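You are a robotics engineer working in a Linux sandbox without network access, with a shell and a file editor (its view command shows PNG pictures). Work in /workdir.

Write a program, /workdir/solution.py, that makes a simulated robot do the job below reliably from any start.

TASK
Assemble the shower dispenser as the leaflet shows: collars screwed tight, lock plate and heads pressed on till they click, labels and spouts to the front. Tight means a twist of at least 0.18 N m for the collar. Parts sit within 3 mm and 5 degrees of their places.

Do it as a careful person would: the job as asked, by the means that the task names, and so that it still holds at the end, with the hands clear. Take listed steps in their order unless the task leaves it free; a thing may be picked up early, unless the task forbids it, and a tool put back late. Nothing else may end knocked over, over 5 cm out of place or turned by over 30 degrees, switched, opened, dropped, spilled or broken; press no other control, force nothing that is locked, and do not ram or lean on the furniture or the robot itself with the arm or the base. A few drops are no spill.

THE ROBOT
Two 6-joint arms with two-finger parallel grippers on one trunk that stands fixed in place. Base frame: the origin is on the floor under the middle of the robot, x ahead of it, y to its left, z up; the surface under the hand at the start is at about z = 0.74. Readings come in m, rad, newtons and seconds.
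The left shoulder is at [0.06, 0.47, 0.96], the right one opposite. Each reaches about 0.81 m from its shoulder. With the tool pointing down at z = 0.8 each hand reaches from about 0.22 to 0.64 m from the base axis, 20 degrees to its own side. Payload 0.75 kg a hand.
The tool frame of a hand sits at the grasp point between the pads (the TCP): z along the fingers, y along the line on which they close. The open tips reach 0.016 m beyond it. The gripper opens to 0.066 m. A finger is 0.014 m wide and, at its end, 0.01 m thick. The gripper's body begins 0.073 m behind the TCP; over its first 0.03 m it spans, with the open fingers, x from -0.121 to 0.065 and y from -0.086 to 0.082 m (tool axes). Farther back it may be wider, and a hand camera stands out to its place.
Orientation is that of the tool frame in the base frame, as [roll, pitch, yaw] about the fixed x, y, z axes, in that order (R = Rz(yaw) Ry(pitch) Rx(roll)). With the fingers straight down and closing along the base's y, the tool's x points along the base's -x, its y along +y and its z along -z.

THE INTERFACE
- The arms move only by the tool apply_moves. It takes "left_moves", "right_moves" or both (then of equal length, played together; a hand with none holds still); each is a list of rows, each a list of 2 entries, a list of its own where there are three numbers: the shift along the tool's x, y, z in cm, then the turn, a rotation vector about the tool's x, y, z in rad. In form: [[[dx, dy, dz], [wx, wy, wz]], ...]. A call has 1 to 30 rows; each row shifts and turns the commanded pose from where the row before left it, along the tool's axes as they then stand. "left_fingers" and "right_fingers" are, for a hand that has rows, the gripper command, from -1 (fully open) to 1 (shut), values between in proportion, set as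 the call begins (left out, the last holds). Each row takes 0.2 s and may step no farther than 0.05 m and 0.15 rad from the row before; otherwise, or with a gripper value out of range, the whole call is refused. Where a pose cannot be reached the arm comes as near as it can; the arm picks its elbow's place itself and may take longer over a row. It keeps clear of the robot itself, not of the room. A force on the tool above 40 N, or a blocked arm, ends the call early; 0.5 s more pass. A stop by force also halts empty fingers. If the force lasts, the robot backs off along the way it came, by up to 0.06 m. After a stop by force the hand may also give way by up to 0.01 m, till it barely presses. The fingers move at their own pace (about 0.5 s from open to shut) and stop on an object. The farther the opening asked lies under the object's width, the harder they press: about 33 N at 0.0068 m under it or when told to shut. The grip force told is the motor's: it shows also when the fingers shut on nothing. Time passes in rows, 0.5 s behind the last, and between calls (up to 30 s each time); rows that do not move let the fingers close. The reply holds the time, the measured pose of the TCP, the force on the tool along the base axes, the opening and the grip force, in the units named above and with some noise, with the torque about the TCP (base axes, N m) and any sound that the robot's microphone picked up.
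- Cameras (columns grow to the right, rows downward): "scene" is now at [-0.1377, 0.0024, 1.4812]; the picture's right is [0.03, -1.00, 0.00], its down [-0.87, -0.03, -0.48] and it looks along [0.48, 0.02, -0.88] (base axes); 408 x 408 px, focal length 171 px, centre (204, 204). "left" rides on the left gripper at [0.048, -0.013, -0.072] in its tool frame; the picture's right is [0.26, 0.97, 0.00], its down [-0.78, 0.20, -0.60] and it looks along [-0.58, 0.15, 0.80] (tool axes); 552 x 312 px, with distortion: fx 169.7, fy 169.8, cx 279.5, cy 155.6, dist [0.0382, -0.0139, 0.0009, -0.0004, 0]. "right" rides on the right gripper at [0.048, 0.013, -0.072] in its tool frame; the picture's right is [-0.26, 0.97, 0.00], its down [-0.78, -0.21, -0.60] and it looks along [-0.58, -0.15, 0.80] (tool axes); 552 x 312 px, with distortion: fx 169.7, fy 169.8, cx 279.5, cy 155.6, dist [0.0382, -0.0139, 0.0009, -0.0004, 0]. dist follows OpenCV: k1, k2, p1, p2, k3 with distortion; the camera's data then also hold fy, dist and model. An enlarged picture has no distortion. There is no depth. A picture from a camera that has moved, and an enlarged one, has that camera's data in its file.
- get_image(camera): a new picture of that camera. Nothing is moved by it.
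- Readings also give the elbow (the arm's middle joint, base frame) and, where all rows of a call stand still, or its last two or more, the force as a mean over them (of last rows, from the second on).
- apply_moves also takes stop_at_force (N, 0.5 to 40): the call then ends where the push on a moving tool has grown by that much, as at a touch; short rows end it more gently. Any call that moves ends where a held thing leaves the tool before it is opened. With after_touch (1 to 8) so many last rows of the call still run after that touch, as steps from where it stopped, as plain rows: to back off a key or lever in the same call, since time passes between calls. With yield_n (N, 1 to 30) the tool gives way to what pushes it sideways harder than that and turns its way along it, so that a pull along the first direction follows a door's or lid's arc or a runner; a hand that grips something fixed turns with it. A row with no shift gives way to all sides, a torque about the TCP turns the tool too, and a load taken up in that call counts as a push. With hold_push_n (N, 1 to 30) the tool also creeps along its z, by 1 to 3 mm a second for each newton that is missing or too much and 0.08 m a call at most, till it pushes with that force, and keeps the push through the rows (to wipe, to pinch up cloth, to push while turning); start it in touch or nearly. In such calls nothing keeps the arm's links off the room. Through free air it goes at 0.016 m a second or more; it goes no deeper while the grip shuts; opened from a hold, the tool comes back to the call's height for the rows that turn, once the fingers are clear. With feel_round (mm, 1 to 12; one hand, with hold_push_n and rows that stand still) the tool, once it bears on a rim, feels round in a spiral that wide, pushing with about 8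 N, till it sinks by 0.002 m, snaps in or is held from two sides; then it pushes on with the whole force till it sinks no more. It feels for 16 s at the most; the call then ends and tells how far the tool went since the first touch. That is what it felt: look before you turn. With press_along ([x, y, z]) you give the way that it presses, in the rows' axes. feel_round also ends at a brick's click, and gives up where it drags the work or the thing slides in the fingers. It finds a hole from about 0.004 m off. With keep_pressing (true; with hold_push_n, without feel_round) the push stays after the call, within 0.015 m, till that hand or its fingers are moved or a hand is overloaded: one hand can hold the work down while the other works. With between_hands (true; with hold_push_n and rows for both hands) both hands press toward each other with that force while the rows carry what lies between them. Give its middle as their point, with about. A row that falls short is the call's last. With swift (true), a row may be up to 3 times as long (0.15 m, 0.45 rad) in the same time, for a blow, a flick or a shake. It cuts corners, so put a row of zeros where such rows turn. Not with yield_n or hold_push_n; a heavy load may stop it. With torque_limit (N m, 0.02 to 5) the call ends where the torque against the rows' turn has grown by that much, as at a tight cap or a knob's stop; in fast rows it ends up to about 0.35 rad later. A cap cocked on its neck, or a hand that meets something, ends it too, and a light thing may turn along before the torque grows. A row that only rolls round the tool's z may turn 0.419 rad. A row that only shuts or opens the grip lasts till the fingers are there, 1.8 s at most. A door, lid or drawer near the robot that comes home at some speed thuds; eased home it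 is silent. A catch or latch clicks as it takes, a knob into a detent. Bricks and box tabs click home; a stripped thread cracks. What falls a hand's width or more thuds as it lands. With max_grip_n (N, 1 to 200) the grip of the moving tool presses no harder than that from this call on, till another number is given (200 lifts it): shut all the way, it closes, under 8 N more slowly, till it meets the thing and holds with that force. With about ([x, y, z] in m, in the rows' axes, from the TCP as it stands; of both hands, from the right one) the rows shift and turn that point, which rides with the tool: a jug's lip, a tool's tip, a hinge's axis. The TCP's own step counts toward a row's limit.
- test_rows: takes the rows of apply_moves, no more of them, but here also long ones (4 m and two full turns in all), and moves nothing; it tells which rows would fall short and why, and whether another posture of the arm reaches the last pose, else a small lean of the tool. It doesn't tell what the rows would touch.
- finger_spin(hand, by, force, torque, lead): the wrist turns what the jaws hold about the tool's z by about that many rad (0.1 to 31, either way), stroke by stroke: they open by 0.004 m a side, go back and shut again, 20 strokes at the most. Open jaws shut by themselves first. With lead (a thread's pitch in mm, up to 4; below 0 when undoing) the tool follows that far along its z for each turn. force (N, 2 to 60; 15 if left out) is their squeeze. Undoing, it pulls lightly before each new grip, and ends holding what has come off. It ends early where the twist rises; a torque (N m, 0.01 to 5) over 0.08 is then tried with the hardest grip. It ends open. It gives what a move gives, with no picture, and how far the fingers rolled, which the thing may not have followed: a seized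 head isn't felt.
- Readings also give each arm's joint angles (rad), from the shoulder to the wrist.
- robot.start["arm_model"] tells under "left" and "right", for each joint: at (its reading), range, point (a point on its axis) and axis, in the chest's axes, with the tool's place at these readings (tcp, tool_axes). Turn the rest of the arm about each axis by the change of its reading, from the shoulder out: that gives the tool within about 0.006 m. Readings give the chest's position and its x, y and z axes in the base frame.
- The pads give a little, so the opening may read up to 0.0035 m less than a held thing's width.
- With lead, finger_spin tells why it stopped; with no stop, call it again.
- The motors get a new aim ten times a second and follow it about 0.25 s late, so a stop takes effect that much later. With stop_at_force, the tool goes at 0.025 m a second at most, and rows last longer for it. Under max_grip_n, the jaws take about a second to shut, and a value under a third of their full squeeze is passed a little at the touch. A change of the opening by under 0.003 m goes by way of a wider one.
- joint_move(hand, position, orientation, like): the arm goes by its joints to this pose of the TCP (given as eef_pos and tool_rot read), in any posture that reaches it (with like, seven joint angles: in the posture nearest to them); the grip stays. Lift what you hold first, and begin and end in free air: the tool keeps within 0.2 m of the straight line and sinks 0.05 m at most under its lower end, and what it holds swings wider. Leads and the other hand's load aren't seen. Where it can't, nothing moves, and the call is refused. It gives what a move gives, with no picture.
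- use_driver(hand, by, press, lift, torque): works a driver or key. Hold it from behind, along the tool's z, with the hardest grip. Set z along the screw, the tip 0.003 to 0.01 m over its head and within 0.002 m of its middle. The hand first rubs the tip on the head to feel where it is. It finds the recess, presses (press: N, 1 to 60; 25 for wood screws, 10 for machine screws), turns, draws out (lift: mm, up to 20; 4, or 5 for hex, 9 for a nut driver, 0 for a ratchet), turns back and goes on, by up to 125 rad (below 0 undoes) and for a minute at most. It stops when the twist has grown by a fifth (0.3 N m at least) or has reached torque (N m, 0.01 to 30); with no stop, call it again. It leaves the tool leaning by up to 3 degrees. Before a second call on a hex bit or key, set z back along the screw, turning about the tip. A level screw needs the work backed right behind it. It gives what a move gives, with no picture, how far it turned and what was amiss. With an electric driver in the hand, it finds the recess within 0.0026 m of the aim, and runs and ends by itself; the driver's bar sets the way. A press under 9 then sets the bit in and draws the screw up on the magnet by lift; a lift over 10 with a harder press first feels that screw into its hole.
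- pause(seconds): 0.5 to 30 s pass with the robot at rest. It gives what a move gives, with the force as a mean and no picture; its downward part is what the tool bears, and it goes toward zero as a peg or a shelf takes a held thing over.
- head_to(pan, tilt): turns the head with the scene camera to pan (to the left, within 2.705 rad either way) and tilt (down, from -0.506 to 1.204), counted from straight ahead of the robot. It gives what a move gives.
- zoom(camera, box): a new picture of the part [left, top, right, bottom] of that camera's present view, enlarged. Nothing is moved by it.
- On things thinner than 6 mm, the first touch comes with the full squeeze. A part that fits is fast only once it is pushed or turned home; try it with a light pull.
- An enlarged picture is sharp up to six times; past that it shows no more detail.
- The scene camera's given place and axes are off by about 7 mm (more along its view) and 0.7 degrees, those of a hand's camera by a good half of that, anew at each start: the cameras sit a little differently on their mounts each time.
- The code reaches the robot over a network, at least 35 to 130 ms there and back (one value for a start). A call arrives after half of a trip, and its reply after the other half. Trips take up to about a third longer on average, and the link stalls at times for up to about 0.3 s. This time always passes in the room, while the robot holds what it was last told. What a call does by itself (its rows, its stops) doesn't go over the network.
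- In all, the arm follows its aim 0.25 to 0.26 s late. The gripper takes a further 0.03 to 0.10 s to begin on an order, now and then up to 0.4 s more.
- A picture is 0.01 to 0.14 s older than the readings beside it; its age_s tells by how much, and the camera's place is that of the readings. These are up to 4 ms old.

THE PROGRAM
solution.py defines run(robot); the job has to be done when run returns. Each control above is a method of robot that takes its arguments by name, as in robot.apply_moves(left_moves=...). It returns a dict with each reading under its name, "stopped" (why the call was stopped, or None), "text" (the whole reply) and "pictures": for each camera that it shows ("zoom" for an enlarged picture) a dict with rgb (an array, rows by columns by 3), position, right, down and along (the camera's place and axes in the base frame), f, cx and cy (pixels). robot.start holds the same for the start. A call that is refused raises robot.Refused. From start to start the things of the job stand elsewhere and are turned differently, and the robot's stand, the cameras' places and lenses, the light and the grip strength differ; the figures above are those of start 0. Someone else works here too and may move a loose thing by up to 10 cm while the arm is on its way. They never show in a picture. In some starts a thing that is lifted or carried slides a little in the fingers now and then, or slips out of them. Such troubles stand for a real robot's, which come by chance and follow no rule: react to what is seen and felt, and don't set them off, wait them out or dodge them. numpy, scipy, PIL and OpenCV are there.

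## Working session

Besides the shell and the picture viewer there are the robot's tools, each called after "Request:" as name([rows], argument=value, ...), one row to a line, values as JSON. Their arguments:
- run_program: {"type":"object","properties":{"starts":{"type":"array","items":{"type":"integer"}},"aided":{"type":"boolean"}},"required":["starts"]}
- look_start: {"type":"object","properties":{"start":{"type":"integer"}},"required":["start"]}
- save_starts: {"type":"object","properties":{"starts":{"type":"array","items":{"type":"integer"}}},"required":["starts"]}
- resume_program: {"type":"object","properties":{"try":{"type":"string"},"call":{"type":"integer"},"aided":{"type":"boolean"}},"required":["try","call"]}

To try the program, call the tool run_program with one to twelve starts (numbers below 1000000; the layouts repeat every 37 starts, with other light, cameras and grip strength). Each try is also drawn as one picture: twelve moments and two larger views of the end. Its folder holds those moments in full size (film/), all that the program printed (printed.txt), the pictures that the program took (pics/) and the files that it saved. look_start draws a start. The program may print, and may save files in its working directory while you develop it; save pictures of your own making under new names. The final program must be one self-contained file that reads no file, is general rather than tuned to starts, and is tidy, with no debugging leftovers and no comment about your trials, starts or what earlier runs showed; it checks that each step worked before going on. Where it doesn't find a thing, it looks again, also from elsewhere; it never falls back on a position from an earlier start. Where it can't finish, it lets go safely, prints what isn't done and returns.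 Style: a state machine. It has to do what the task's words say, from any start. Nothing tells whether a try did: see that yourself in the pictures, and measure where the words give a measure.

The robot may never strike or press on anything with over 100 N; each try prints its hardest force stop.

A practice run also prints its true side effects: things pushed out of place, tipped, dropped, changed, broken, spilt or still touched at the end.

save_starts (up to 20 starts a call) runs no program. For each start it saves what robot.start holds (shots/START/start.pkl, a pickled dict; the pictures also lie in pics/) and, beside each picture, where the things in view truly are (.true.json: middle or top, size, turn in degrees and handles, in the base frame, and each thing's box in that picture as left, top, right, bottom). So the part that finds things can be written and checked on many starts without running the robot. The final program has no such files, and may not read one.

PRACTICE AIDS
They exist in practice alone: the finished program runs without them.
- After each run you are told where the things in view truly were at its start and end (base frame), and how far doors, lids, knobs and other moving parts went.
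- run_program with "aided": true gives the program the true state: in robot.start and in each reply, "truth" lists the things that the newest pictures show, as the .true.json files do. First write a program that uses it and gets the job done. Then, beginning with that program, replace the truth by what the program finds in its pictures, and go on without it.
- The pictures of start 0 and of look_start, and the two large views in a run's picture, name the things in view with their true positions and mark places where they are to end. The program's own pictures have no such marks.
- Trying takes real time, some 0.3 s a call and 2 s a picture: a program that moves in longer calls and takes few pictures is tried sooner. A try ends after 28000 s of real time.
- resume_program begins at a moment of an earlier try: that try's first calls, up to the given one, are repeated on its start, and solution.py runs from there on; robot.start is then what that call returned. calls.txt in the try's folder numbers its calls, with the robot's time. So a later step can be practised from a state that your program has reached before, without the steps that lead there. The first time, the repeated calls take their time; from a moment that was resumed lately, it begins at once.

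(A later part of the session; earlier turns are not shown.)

View /workdir/v/a.png

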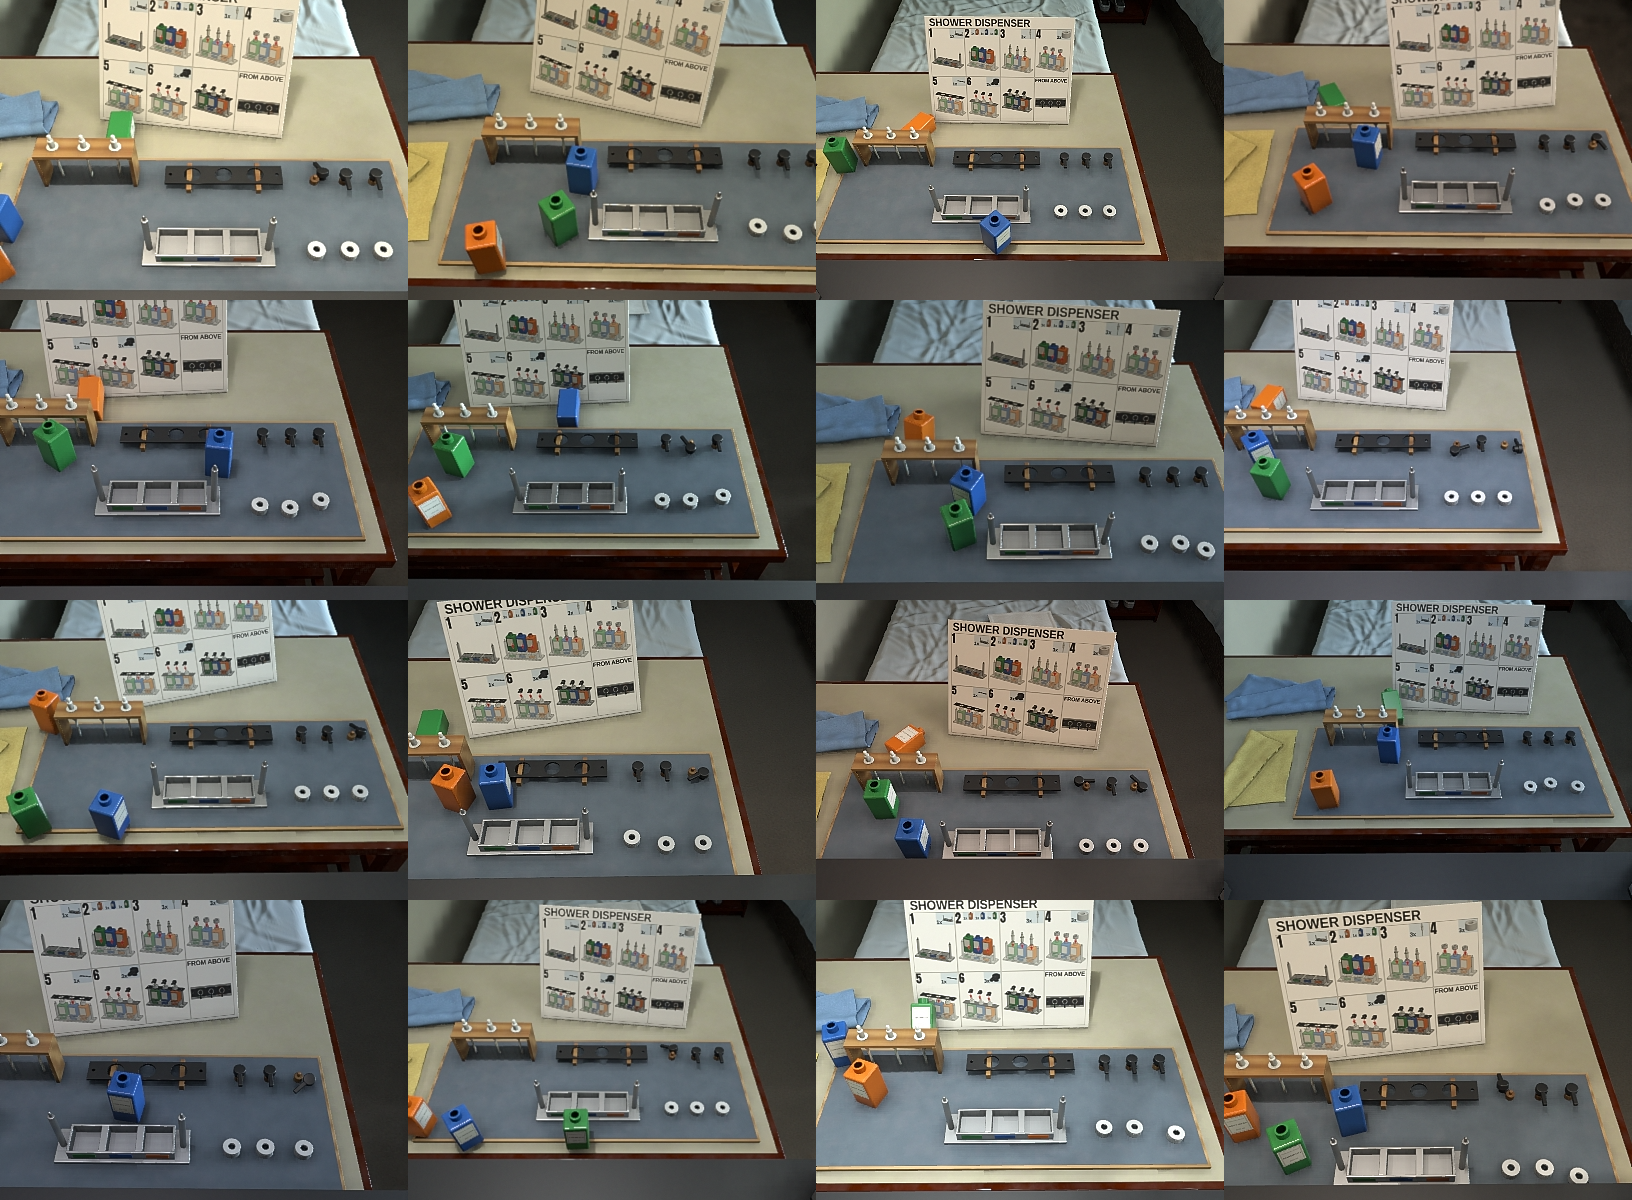

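```bash
cd /workdir && ls -la . src v | head -100 && cat src/a_geom.py src/b_view.py
```

```text
.:
total 156
drwxr-xr-x  8 agent agent  4096 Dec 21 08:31 .
drwxr-xr-x 22 root  root   4096 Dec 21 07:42 ..
-rw-r--r--  1 agent agent  5562 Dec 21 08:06 C.pkl
-rw-r--r--  1 agent agent  1592 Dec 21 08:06 D.json
-rw-r--r--  1 agent agent   457 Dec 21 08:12 H0.pkl
-rw-r--r--  1 agent agent  4386 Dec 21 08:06 bundle.out
-rw-r--r--  1 agent agent  5455 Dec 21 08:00 bundle.py
-rw-r--r--  1 agent agent  4823 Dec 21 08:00 dims.py
-rw-r--r--  1 agent agent  2358 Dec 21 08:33 exp.py
-rw-r--r--  1 agent agent   499 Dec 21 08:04 explib.py
-rw-r--r--  1 agent agent  1204 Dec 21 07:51 lay.py
-rw-r--r--  1 agent agent   650 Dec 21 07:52 mont.py
-rw-r--r--  1 agent agent  1865 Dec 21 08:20 old_chain.py
drwxr-xr-x  2 agent agent  4096 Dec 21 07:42 pics
drwxr-xr-x 29 agent agent  4096 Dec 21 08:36 runs
drwxr-xr-x 42 agent agent  4096 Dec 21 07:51 shots
-rw-r--r--  1 agent agent 23305 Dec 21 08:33 solution.py
drwxr-xr-x  2 agent agent  4096 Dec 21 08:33 src
drwxr-xr-x  3 agent agent  4096 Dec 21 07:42 start0
-rw-r--r--  1 agent agent   201 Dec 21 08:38 t1.py
-rw-r--r--  1 agent agent   331 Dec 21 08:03 t2.py
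-rw-r--r--  1 agent agent   522 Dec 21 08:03 t3.py
-rw-r--r--  1 agent agent   589 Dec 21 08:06 t4.py
-rw-r--r--  1 agent agent   900 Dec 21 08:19 t5.py
-rw-r--r--  1 agent agent   331 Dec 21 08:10 t6.py
-rw-r--r--  1 agent agent  1033 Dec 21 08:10 t7.py
-rw-r--r--  1 agent agent  4626 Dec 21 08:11 t8.py
-rw-r--r--  1 agent agent   832 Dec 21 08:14 t9.py
drwxr-xr-x  2 agent agent  4096 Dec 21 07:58 v

src:
total 32
drwxr-xr-x 2 agent agent 4096 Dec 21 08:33 .
drwxr-xr-x 8 agent agent 4096 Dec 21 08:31 ..
-rw-r--r-- 1 agent agent 7397 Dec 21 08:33 a_geom.py
-rw-r--r-- 1 agent agent 4040 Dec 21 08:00 b_view.py
-rw-r--r-- 1 agent agent 2235 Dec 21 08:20 c_arm.py
-rw-r--r-- 1 agent agent 6776 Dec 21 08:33 d_arm.py

v:
total 9264
drwxr-xr-x 2 agent agent    4096 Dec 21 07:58 .
drwxr-xr-x 8 agent agent    4096 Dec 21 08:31 ..
-rw-r--r-- 1 agent agent 2640267 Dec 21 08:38 a.png
-rw-r--r-- 1 agent agent 1823589 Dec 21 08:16 b.png
-rw-r--r-- 1 agent agent 1006915 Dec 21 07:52 c.png
-rw-r--r-- 1 agent agent  152042 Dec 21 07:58 t10.png
-rw-r--r-- 1 agent agent  161030 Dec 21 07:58 t11.png
-rw-r--r-- 1 agent agent  203425 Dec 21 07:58 t13.png
-rw-r--r-- 1 agent agent  190007 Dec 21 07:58 t14.png
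-rw-r--r-- 1 agent agent  184582 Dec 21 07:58 t16.png
-rw-r--r-- 1 agent agent  182835 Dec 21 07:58 t17.png
-rw-r--r-- 1 agent agent  183542 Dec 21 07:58 t19.png
-rw-r--r-- 1 agent agent  166445 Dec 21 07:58 t21.png
-rw-r--r-- 1 agent agent  165299 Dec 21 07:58 t23.png
-rw-r--r-- 1 agent agent  161247 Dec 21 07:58 t24.png
-rw-r--r-- 1 agent agent  161768 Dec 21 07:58 t26.png
-rw-r--r-- 1 agent agent  169300 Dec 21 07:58 t28.png
-rw-r--r-- 1 agent agent  185404 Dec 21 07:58 t30.png
-rw-r--r-- 1 agent agent  172526 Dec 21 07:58 t32.png
-rw-r--r-- 1 agent agent  187507 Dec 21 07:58 t34.png
-rw-r--r-- 1 agent agent  178030 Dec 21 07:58 t36.png
-rw-r--r-- 1 agent agent  184215 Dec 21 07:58 t37.png
-rw-r--r-- 1 agent agent  192010 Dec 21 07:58 t39.png
-rw-r--r-- 1 agent agent  193986 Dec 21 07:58 t41.png
-rw-r--r-- 1 agent agent  187434 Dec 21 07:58 t43.png
-rw-r--r-- 1 agent agent  195085 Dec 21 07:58 t7.png
-rw-r--r-- 1 agent agent  199626 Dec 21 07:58 t9.png
import numpy as np
import cv2
from scipy.linalg import block_diag
from scipy.spatial import ConvexHull
from scipy.spatial.transform import Rotation

# ---------------------------------------------------------------- rigid motions (4 x 4 matrices; m, rad)

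MM = 0.001
DEG = np.pi / 180
X, Y, Z = np.eye(3)


def vec(*values):
    return np.array(values, float)


def unit(v):
    return v / np.maximum(np.linalg.norm(v, axis=-1, keepdims=True), 1e-12)


def turn(rotvec):
    return Rotation.from_rotvec(rotvec).as_matrix()


def rotvec(R):
    return Rotation.from_matrix(R).as_rotvec()


def frame(R=np.eye(3), p=(0, 0, 0)):
    T = np.zeros(np.broadcast_shapes(np.shape(R)[:-2], np.shape(p)[:-1]) + (4, 4))
    T[..., :3, :3], T[..., :3, 3], T[..., 3, 3] = R, p, 1
    return T


def shift(x=0.0, y=0.0, z=0.0):
    return frame(p=(x, y, z))


def spin(axis, angle):
    return frame(turn(np.asarray(axis) * angle))


def inv(T):
    R = np.swapaxes(T[..., :3, :3], -1, -2)
    return frame(R, -(R @ T[..., :3, 3:])[..., 0])


def carry(T, points):
    """Points taken through one pose, or through each of an array of poses."""
    if T.ndim == 2:
        return np.asarray(points) @ T[:3, :3].T + T[:3, 3]
    return points @ np.swapaxes(T[..., :3, :3], -1, -2) + T[..., None, :3, 3]


def nudged(T, step):
    """A pose shifted and turned about its own origin by a six-vector, given in the outer axes."""
    R = turn(step[..., 3:].reshape(-1, 3)).reshape(step.shape[:-1] + (3, 3))
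    return frame(R @ T[..., :3, :3], T[..., :3, 3] + step[..., :3])


def offset(A, B):
    """The six-vector by which A is nudged to B."""
    return np.r_[B[:3, 3] - A[:3, 3], rotvec(B[:3, :3] @ A[:3, :3].T)]


def gap(A, B):
    """The six-vector that leads from pose A to pose B, in A's axes."""
    D = inv(A) @ B
    return np.r_[D[:3, 3], rotvec(D[:3, :3])]


def wrap(angle, period=2 * np.pi):
    return (angle + period / 2) % period - period / 2


def heading(T):
    return np.arctan2(T[1, 0], T[0, 0])


def lean(T):
    return np.arccos(np.clip(T[2, 2], -1, 1))


# ---------------------------------------------------------------- shapes: sampled edges and convex solids


class Shape:
    """A rigid thing, given in mm. Each edge sample has a point, a tangent, the normals of the two faces that
    meet there, a rounding radius, a side (for the flanks of round parts) and the number of its edge."""

    def __init__(self, pitch=2.0):
        self.pitch = pitch
        self.rows = []
        self.solids = []
        self.table = None

    def add(self, P, T, N1, N2, radius=0.0, side=0):
        n = len(P)
        cols = [np.broadcast_to(c, (n, 3)) for c in (P * MM, T, N1, N2)]
        cols += [np.broadcast_to(c, (n,))[:, None] for c in (radius * MM, side, len(self.rows))]
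        self.rows.append(np.hstack(cols))
        self.table = None

    def line(self, a, b, n1=Z, n2=Z, radius=0.0, side=0, pitch=None):
        a, b = np.asarray(a, float), np.asarray(b, float)
        n = max(2, int(np.linalg.norm(b - a) / (pitch or self.pitch) + 0.37))
        s = (np.arange(n) + 0.5) / n
        if np.ndim(radius):
            radius = radius[0] + s * (radius[1] - radius[0])
        self.add(a + s[:, None] * (b - a), unit(b - a), n1, n2, radius, side)

    def ring(self, x, y, z, r, up=1, out=1, radius=0.0):
        n = max(16, int(2 * np.pi * r / self.pitch + 0.37))
        a = 2 * np.pi * (np.arange(n) + 0.5) / n
        radial = np.c_[np.cos(a), np.sin(a), np.zeros(n)]
        P = vec(x, y, z - up * radius) + (r - out * radius) * radial
        self.add(P, np.cross(Z, radial), up * Z, out * radial, radius)

    def solid(self, points):
        points = np.asarray(points, float) * MM
        planes = np.unique(np.round(ConvexHull(points).equations, 7), axis=0)
        self.solids.append((points, planes))

    def box(self, lo, hi, radius=0.0, edges='tbv', pitch=None):
        """Edges: t on top, b at the bottom, v upright."""
        ends = np.array([lo, hi], float)
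        core = ends + [[radius], [-radius]]
        for k in range(3):
            i, j = (k + 1) % 3, (k + 2) % 3
            for si in (0, 1):
                for sj in (0, 1):
                    a, b = core.copy()
                    a[i] = b[i] = core[si, i]
                    a[j] = b[j] = core[sj, j]
                    kind = 'v' if k == 2 else 't' if a[2] == core[1, 2] else 'b'
                    if kind in edges:
                        self.line(a, b, np.eye(3)[i] * (2 * si - 1), np.eye(3)[j] * (2 * sj - 1), radius, pitch=pitch)
        ends += [[0.35 * radius], [-0.35 * radius]]
        self.solid([[ends[i, 0], ends[j, 1], ends[k, 2]] for i in (0, 1) for j in (0, 1) for k in (0, 1)])

    def drum(self, x, y, r, z0, z1, radius=0.0, edges='tbv', top=None):
        """An upright cylinder, or a cone where the top radius is given."""
        top = r if top is None else top
        if 't' in edges:
            self.ring(x, y, z1, top, 1, radius=radius)
        if 'b' in edges:
            self.ring(x, y, z0, r, -1, radius=radius)
        if 'v' in edges:
            for side in (1, -1):
                self.line((x, y, z0 + radius), (x, y, z1 - radius), radius=(r, top), side=side)
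        a = np.arange(12) * np.pi / 6
        cut = 0.35 * radius
        self.solid([[x + (q - cut) * np.cos(t), y + (q - cut) * np.sin(t), z]
                    for q, z in ((r, z0 + cut), (top, z1 - cut)) for t in a])

    def outline(self, eye, keep=None):
        """Points and tangents of the edges that face an eye, and which samples those are."""
        if self.table is None:
            self.table = np.vstack(self.rows)
        t = self.table if keep is None else self.table[keep]
        P, T, N1, N2, radius, side = t[:, :3], t[:, 3:6], t[:, 6:9], t[:, 9:12], t[:, 12], t[:, 13]
        sight = eye - P
        across = sight - T * np.sum(sight * T, 1, keepdims=True)
        far = np.linalg.norm(across, axis=1) + 1e-9
        normal = np.cross(T, across / far[:, None])
        sign = np.where(side != 0, side, np.sign(np.sum(normal * (N1 + N2), 1)))
        s = np.clip(radius / far, 0, 1)
        P = P + radius[:, None] * ((sign * np.sqrt(1 - s * s))[:, None] * normal + (s / far)[:, None] * across)
        a, b = np.sum(N1 * sight, 1) - radius, np.sum(N2 * sight, 1) - radius
        seen = np.where(side != 0, s < 0.9, np.where(radius > 0, a * b < 0, (a > 0) | (b > 0)))
        if keep is not None:
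            return P, T, keep
        return P[seen], T[seen], np.flatnonzero(seen)

    def hides(self, eye, P, grow=-0.3 * MM):
        """Which points lie behind this shape's solids, seen from the eye."""
        hidden = np.zeros(len(P), bool)
        ray = P - eye
        for _, planes in self.solids:
            height = planes[:, :3] @ eye + planes[:, 3] - grow
            rate = ray @ planes[:, :3].T
            rate[np.abs(rate) < 1e-12] = 1e-12
            at = -height / rate
            enter = np.where(rate < 0, at, 0).max(1, initial=0)
            leave = np.where(rate > 0, at, 1).min(1, initial=1)
            hidden |= enter < leave
        return hidden

    def depth(self, P):
        """How far each point lies outside the solids (below zero: inside)."""
        return np.min([(P @ planes[:, :3].T + planes[:, 3]).max(1) for _, planes in self.solids], axis=0)

    def corners(self):
        return np.vstack([points for points, _ in self.solids])
# ---------------------------------------------------------------- pictures and the fitting of shapes to them


class View:
    """One picture with its lens. Points are given in the camera's axes (right, down, along)."""

    def __init__(self, picture):
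        self.rgb = np.ascontiguousarray(picture['rgb'], np.uint8)
        self.h, self.w = self.rgb.shape[:2]
        self.f = vec(picture['f'], picture.get('fy', picture['f']))
        self.c = vec(picture['cx'], picture['cy']) - 0.5
        self.dist = np.asarray(picture.get('dist', np.zeros(5)), float)
        axes = np.array([picture['right'], picture['down'], picture['along']], float).T
        self.told = frame(Rotation.from_matrix(axes).as_matrix(), picture['position'])
        self.tone = cv2.GaussianBlur(np.log(self.rgb.astype(np.float32) + 25), (0, 0), 0.7)

    def pixels(self, P):
        q = P[..., :2] / np.maximum(P[..., 2:], 1e-3)
        if self.dist.any():
            k1, k2, p1, p2, k3 = self.dist
            x, y = q[..., 0], q[..., 1]
            r2 = np.minimum(x * x + y * y, 4.0)
            k = 1 + r2 * (k1 + r2 * (k2 + r2 * k3))
            q = np.stack([x * k + 2 * p1 * x * y + p2 * (r2 + 2 * x * x),
                          y * k + p1 * (r2 + 2 * y * y) + 2 * p2 * x * y], -1)
        return q * self.f + self.c

    def rays(self, uv):
        K = np.array([[self.f[0], 0, self.c[0]], [0, self.f[1], self.c[1]], [0, 0, 1]])
        q = cv2.undistortPoints(np.asarray(uv, float).reshape(-1, 1, 2), K, self.dist).reshape(-1, 2)
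        return unit(np.c_[q, np.ones(len(q))])

    def shows(self, P, border=3):
        uv = self.pixels(P)
        inside = (uv > border).all(-1) & (uv < vec(self.w, self.h) - 1 - border).all(-1)
        return inside & (P[..., 2] > 0.01) & (np.linalg.norm(P[..., :2], axis=-1) < 1.9 * P[..., 2])

    @staticmethod
    def sample(image, uv):
        flat = np.asarray(uv, np.float32).reshape(-1, 2)
        padded = np.resize(flat, (-(-len(flat) // 512) * 512, 2)).reshape(-1, 512, 2)
        out = cv2.remap(image, padded, None, cv2.INTER_LINEAR, borderMode=cv2.BORDER_REPLICATE)
        return out.reshape(-1, *image.shape[2:])[:len(flat)].reshape(*np.shape(uv)[:-1], *image.shape[2:])

    def normals(self, P, T):
        along = unit(self.pixels(P + 0.2 * MM * T) - self.pixels(P))
        return np.stack([-along[..., 1], along[..., 0]], -1)

    def find_edges(self, uv, normal, reach):
        """Looks along each normal for the likeliest edge: how far off it is (px) and how clear (0 to 1)."""
        n = int(np.ceil(reach)) + 2
        steps = np.arange(-n, n + 1.0)
        along = np.stack([normal[:, 1], -normal[:, 0]], 1)
        at = (uv[:, None, None] + steps[None, :, None, None] * normal[:, None, None]
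              + vec(-1.5, 0, 1.5)[None, None, :, None] * along[:, None, None])
        profile = self.sample(self.tone, at).mean(2)
        slope = np.linalg.norm(profile[:, 2:] - profile[:, :-2], axis=2) / 2
        left, mid, right = slope[:, :-2], slope[:, 1:-1], slope[:, 2:]
        place = steps[2:-2] + np.clip((left - right) / (2 * np.minimum(left - 2 * mid + right, -1e-9)), -0.5, 0.5)
        clear = mid ** 2 / (mid ** 2 + 0.04 ** 2)
        merit = np.where((mid >= left) & (mid > right), clear * mid ** 0.3 * np.exp(-(place / reach) ** 2), 0)
        k = np.arange(len(uv)), merit.argmax(1)
        return place[k], np.where(merit[k] > 0, clear[k], 0)


def visible_edges(view, pose, shape, blockers=(), most=500):
    """The samples of a shape at this pose (in the camera's axes) that neither it nor a blocker hides."""
    eye = inv(pose)[:3, 3]
    P, T, index = shape.outline(eye)
    Q = carry(pose, P)
    ok = np.flatnonzero(view.shows(Q) & (np.abs(np.sum(unit(P - eye) * T, 1)) < 0.985))
    if len(ok) > 2 * most:
        ok = ok[np.linspace(0, len(ok) - 1, 2 * most).astype(int)]
    ok = ok[~shape.hides(eye, P[ok])]
    for other, at, grow in blockers:
        back = inv(at)
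        ok = ok[~other.hides(back[:3, 3], carry(back, Q[ok]), grow)]
    return index[ok]
```

```bash
cd /workdir && cat src/c_arm.py src/d_arm.py explib.py exp.py
```

```text
# ---------------------------------------------------------------- the arms' kinematics

DOWN = np.diag([-1.0, 1.0, -1.0])
UPPER_ARM, UPPER_BEND, FOREARM, HAND = np.hypot(0.3, 0.06), np.arctan2(0.06, 0.3), 0.3, 0.2
JOINT_LOW = vec(-2.6, -1.2, 0.36, -2.8, 0.3, -2.98)
JOINT_HIGH = vec(2.6, 1.19, 2.75, 2.8, 2.12, 2.98)
JOINT_AXES = (2, 1, 1, 2, 1, 2)
LINKS = np.array([[0, 0, 0], [0.06, 0, 0.3], [0, 0, FOREARM], [0, 0, 0], [0, 0, 0], [0, 0, HAND]])


def about(axis, angle):
    """Rotation matrices about a coordinate axis, for any array of angles."""
    i, j = (axis + 1) % 3, (axis + 2) % 3
    R = np.zeros(np.shape(angle) + (3, 3))
    R[..., axis, axis] = 1
    R[..., i, i] = R[..., j, j] = np.cos(angle)
    R[..., j, i] = np.sin(angle)
    R[..., i, j] = -R[..., j, i]
    return R


def forward(q):
    """The tool's pose from the shoulder, and each joint's place and axis, for any array of postures."""
    R, p = np.eye(3), np.zeros(q.shape[:-1] + (3,))
    places, axes = [], []
    for j, axis in enumerate(JOINT_AXES):
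        R = R @ about(axis, q[..., j])
        places.append(p)
        axes.append(R[..., axis])
        p = p + R @ LINKS[j]
    return frame(R, p), np.stack(places, -2), np.stack(axes, -2)


def jacobian(q):
    T, places, axes = forward(q)
    return np.vstack([np.cross(axes, T[:3, 3] - places).T, axes.T])


def backward(T):
    """The postures for tool poses given from the shoulder, and how far inside the joints' limits they lie."""
    wrist = T[..., :3, 3] - HAND * T[..., :3, 2]
    far = np.linalg.norm(wrist, axis=-1)
    bend = np.arccos(np.clip((far ** 2 - UPPER_ARM ** 2 - FOREARM ** 2) / (2 * UPPER_ARM * FOREARM), -1, 1))
    swing = np.arctan2(wrist[..., 1], wrist[..., 0])
    lift = (np.arccos(wrist[..., 2] / far) - UPPER_BEND
            - np.arctan2(FOREARM * np.sin(bend), UPPER_ARM + FOREARM * np.cos(bend)))
    elbow = bend + UPPER_BEND
    R = np.swapaxes(about(2, swing) @ about(1, lift + elbow), -1, -2) @ T[..., :3, :3]
    q = np.stack([swing, lift, elbow, np.arctan2(R[..., 1, 2], R[..., 0, 2]),
                  np.arccos(np.clip(R[..., 2, 2], -1, 1)), np.arctan2(R[..., 2, 1], -R[..., 2, 0])], -1)
    return q, np.minimum(q - JOINT_LOW, JOINT_HIGH - q).min(-1)
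# ---------------------------------------------------------------- one arm: where it truly is, and how to move it

STILL = [[0.0, 0.0, 0.0], [0.0, 0.0, 0.0]]
OPEN = 66 * MM


def spread(*deviations):
    """A covariance from deviations in mm (three) and degrees (three)."""
    return np.diag((vec(*deviations) * np.repeat([MM, DEG], 3)) ** 2)


class Drift:
    """How far the tool lies from where the motors read it: a Gaussian process over the arm's postures, made of
    offsets of the mount, the joints and the tool, of sag, and of a local rest."""

    SIZES = np.r_[[8 * MM] * 3, [0.6 * DEG] * 3, [0.5 * DEG] * 6, [3 * MM] * 3, [2.5 * DEG] * 3, [1.5 * DEG] * 3]
    LOCAL = spread(1.5, 1.5, 1.5, 0.5, 0.5, 0.5)

    def __init__(self):
        self.postures, self.errors, self.noise = np.zeros((0, 6)), np.zeros((0, 6)), []
        self.basis, self.weights, self.precision = np.zeros((0, len(self.SIZES))), np.zeros(0), np.zeros((0, 0))

    def terms(self, q):
        T, places, axes = forward(q)
        R, p = T[..., :3, :3], T[..., :3, 3]
        eye, zero = np.broadcast_to(np.eye(3), R.shape), np.zeros(R.shape)
        joints = np.concatenate([np.cross(axes, p[..., None, :] - places), axes], -1)
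        Rt = np.swapaxes(R, -1, -2)
        rows = [np.concatenate([eye, zero], -1), np.concatenate([np.cross(eye, p[..., None, :]), eye], -1), joints,
                np.concatenate([Rt, zero], -1), np.concatenate([zero, Rt], -1),
                joints[..., [1, 2, 4], :] * joints[..., [1, 2, 4], 2:3]]
        return np.swapaxes(np.concatenate(rows, -2), -1, -2) * self.SIZES

    def kinship(self, q):
        return np.exp(-np.linalg.norm((q[..., None, :] - self.postures) * vec(1, 1, 1, 0.6, 0.6, 0.4), axis=-1) / 0.7)

    def learn(self, q, error, noise):
        self.postures, self.errors = np.vstack([self.postures, q])[-60:], np.vstack([self.errors, error])[-60:]
        self.noise = [older + self.LOCAL * 0.004 for older in self.noise[-59:]] + [noise]
        self.basis = np.vstack(self.terms(self.postures))
        K = self.basis @ self.basis.T + np.kron(self.kinship(self.postures), self.LOCAL) + block_diag(*self.noise)
        self.precision = np.linalg.inv(K)
        self.weights = self.precision @ self.errors.ravel()

    def mean(self, q):
        return (self.terms(q) @ (self.basis.T @ self.weights)
                + self.kinship(q) @ self.weights.reshape(-1, 6) @ self.LOCAL)

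    def doubt(self, q):
        terms = self.terms(q)
        link = terms @ self.basis.T + np.kron(self.kinship(q), self.LOCAL)
        return terms @ terms.T + 1.02 * self.LOCAL - link @ self.precision @ link.T


class Arm:
    """Poses are those of the real tool in the board's frame; postures are what the motors read."""

    def __init__(self, robot, side):
        self.robot, self.side = robot, side
        self.sign = 1 if side == 'left' else -1
        chest = frame(np.array(robot.start['chest axes']).T, robot.start['chest position'])
        self.shoulder = shift(*carry(chest, robot.start['arm_model'][side]['point'][1]))
        self.mount = self.shoulder
        self.drift = Drift()
        self.slack = np.zeros(6)
        self.read(robot.start)

    def read(self, reply):
        R = Rotation.from_euler('xyz', reply[self.side + '_tool_rot']).as_matrix()
        self.told = frame(R, reply[self.side + '_eef_pos'])
        self.q = backward(inv(self.shoulder) @ self.told)[0]
        self.width = reply[self.side + '_width']
        self.force = vec(*reply[self.side + '_ft_force'])
        self.reply = reply

    def pose(self, q=None):
        q = self.q if q is None else q
        return self.mount @ nudged(forward(q)[0], self.drift.mean(q))

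    def posture(self, T, rounds=3):
        T = inv(self.mount) @ T
        q, room = backward(T)
        for _ in range(rounds):
            q, room = backward(nudged(T, -self.drift.mean(q)))
        return q, room

    @staticmethod
    def play(q):
        """Half the band in which friction holds each joint still; the shoulder's grows with its load."""
        reach = np.linalg.norm(forward(q)[0][:2, 3])
        return vec(1.8, 26 * reach, 6.0, 2.0, 3.2, 2.0) * 1e-3

    def follow(self, path, width=None, **options):
        """Plays a list of postures. Each joint is aimed beyond its goal by its play, so that it gets there."""
        aims, last, slack = [self.q + self.slack], self.q, self.slack
        for q in path:
            moves = np.abs(q - last) > 0.8e-3
            slack = np.where(moves, np.sign(q - last) * self.play(q), slack)
            if len(aims) == 1 and len(path) > 1:
                aims.append(last + slack)
            last = np.where(moves, q, last)
            aims.append(last + slack)
        rows = []
        poses = forward(np.array(aims))[0]
        for A, B in zip(poses, poses[1:]):
            step = gap(A, B)
            n = int(max(np.linalg.norm(step[:3]) / 0.049, np.linalg.norm(step[3:]) / 0.148)) + 1
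            rows += [[(100 / n * turn(-step[3:] * i / n) @ step[:3]).tolist(), (step[3:] / n).tolist()] for i in range(n)]
        for i in range(0, len(rows), 30):
            if self.call(rows[i:i + 30], width, **options)['stopped']:
                self.slack = np.zeros(6)
                return False
        play = self.play(self.q)
        self.slack = np.where(np.abs(self.q - aims[0] + self.slack) > 2.5e-3, slack, np.clip(aims[-1] - self.q, -play, play))
        return True

    def call(self, rows, width=None, **options):
        options[self.side + '_moves'] = rows
        if width is not None:
            options[self.side + '_fingers'] = float(np.clip(1 - 2 * width / OPEN, -1, 1))
        self.read(self.robot.apply_moves(**options))
        return self.reply

    def line(self, goal, step=8 * MM):
        """The postures along a straight way from here to a pose."""
        here = self.pose()
        way = offset(here, goal)
        n = int(max(np.linalg.norm(way[:3]) / step, np.linalg.norm(way[3:]) / 0.1)) + 1
        return self.posture(nudged(here, way * np.arange(1, n + 1)[:, None] / n))

    def miss(self, goal, point=(0, 0, 0)):
        """What is left to go: the shift of a point that rides with the tool, and the turn."""
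        here = self.pose()
        return carry(goal, point) - carry(here, point), offset(here, goal)[3:]

    def settle(self, goal, point=(0, 0, 0), across=1.0 * MM, height=1.5 * MM, angle=0.8 * DEG, tries=8):
        for _ in range(tries):
            away, askew = self.miss(goal, point)
            if np.linalg.norm(away[:2]) < across and abs(away[2]) < height and np.linalg.norm(askew) < angle:
                return True
            q, room = self.posture(goal)
            if room < -0.08 or not self.follow([q]):
                return False
        return False
import pickle,time
def tool(r,h): return frame(Rotation.from_euler('xyz',r[h+'_tool_rot']).as_matrix(),r[h+'_eef_pos'])
def rows(A,B,step=0.04,ang=0.12):
    rv=rotvec(A[:3,:3].T@B[:3,:3]); d=B[:3,3]-A[:3,3]
    n=int(max(1,np.ceil(np.linalg.norm(d)/step),np.ceil(np.linalg.norm(rv)/ang)))
    return [[list(map(float,(A[:3,:3]@turn(rv*i/n)).T@d/n*100)),list(map(float,rv/n))] for i in range(n)]
def ori(p,yaw=0,tilt=0): return frame(turn(Z*yaw*DEG)@DOWN@turn(Y*tilt*DEG),p)
STILL=[[0,0,0],[0,0,0]]
def run(robot):
    rng=np.random.default_rng(1); LOG=[]; S=[]
    truth={}
    def note(r):
        for t in r.get('truth',[]): truth[(t['name'],tuple(np.round(t['centre'],2)))]=t
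    note(robot.start)
    B=np.array([t for t in truth.values() if t['name']=='dispenser bracket'][0]['centre'])*[1,1,0]+[0,0,.75]
    arms={h:Arm(robot,h) for h in('left','right')}
    def go(a,T):
        g,m=a.posture(T)
        if m<0.05: return False
        n=int(np.abs(g-a.q).sum()/0.2)+1
        a.follow([a.q+(g-a.q)*(i+1)/n for i in range(n)]); return True
    def pic(cam,box=None,a=None,tag=''):
        r=robot.get_image(camera=cam) if box is None else robot.zoom(camera=cam,box=[int(x) for x in box])
        note(r); p=r['pictures'][cam if box is None else 'zoom']
        LOG.append(dict(cam=cam,tag=tag,pic=p,read=None if a is None else {k:v for k,v in a.reply.items() if k not in('pictures','truth')})); return p
    for a in arms.values(): go(a,ori([.2,a.sign*.58,1.12],a.sign*20))
    robot.head_to(pan=0.0,tilt=0.9)
    v=View(pic('scene',tag='full')); pic('scene',[112,112,296,296],tag='half')
    for x0,x1 in((-110,130),(120,360)):
        for y0,y1 in((-410,-130),(-140,140),(130,420)):
            P=np.array([[x,y,z] for x in(x0,x1) for y in(y0,y1) for z in(0,60)])*MM+B
            uv=v.pixels(carry(inv(v.told),P)); c=(uv.min(0)+uv.max(0))/2; h=max(34,(uv.max(0)-uv.min(0)).max()/2)
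            pic('scene',np.r_[c-h,c+h],tag='tile')
    for h,spots in(('left',(((.12,.27,.24),-20,0),((.07,.08,.2),-60,0),((.27,.3,.26),10,-15))),('right',(((.13,-.27,.16),20,0),((.03,-.15,.19),70,0),((.1,-.05,.2),20,-20)))):
        a=arms[h]
        for k,(p,yaw,tilt) in enumerate(spots):
            p=B+p; p[0]=min(p[0],.58); T=ori(p,yaw,tilt)
            while a.posture(T)[1]<0.15: T[:2,3]+=0.01*unit(a.shoulder[:2,3]-T[:2,3])
            go(a,T)
            for i in range(7):
                S.append((h,k,i,np.r_[a.miss(T)])); a.follow([a.posture(T)[0]])
            pic(h,a=a,tag='look')
            if k==0:
                pic(h,[160,80,400,216],a=a,tag='own'); a.call([STILL]*3,16*MM); pic(h,[160,80,400,216],a=a,tag='own'); a.call([STILL]*2,OPEN)
        go(a,ori([.2,a.sign*.58,1.12],a.sign*20))
    pickle.dump(dict(log=LOG,settle=S,B=B,truth=list(truth.values()),start={k:v for k,v in robot.start.items() if k!='pictures'}),open('log.pkl','wb'))
```

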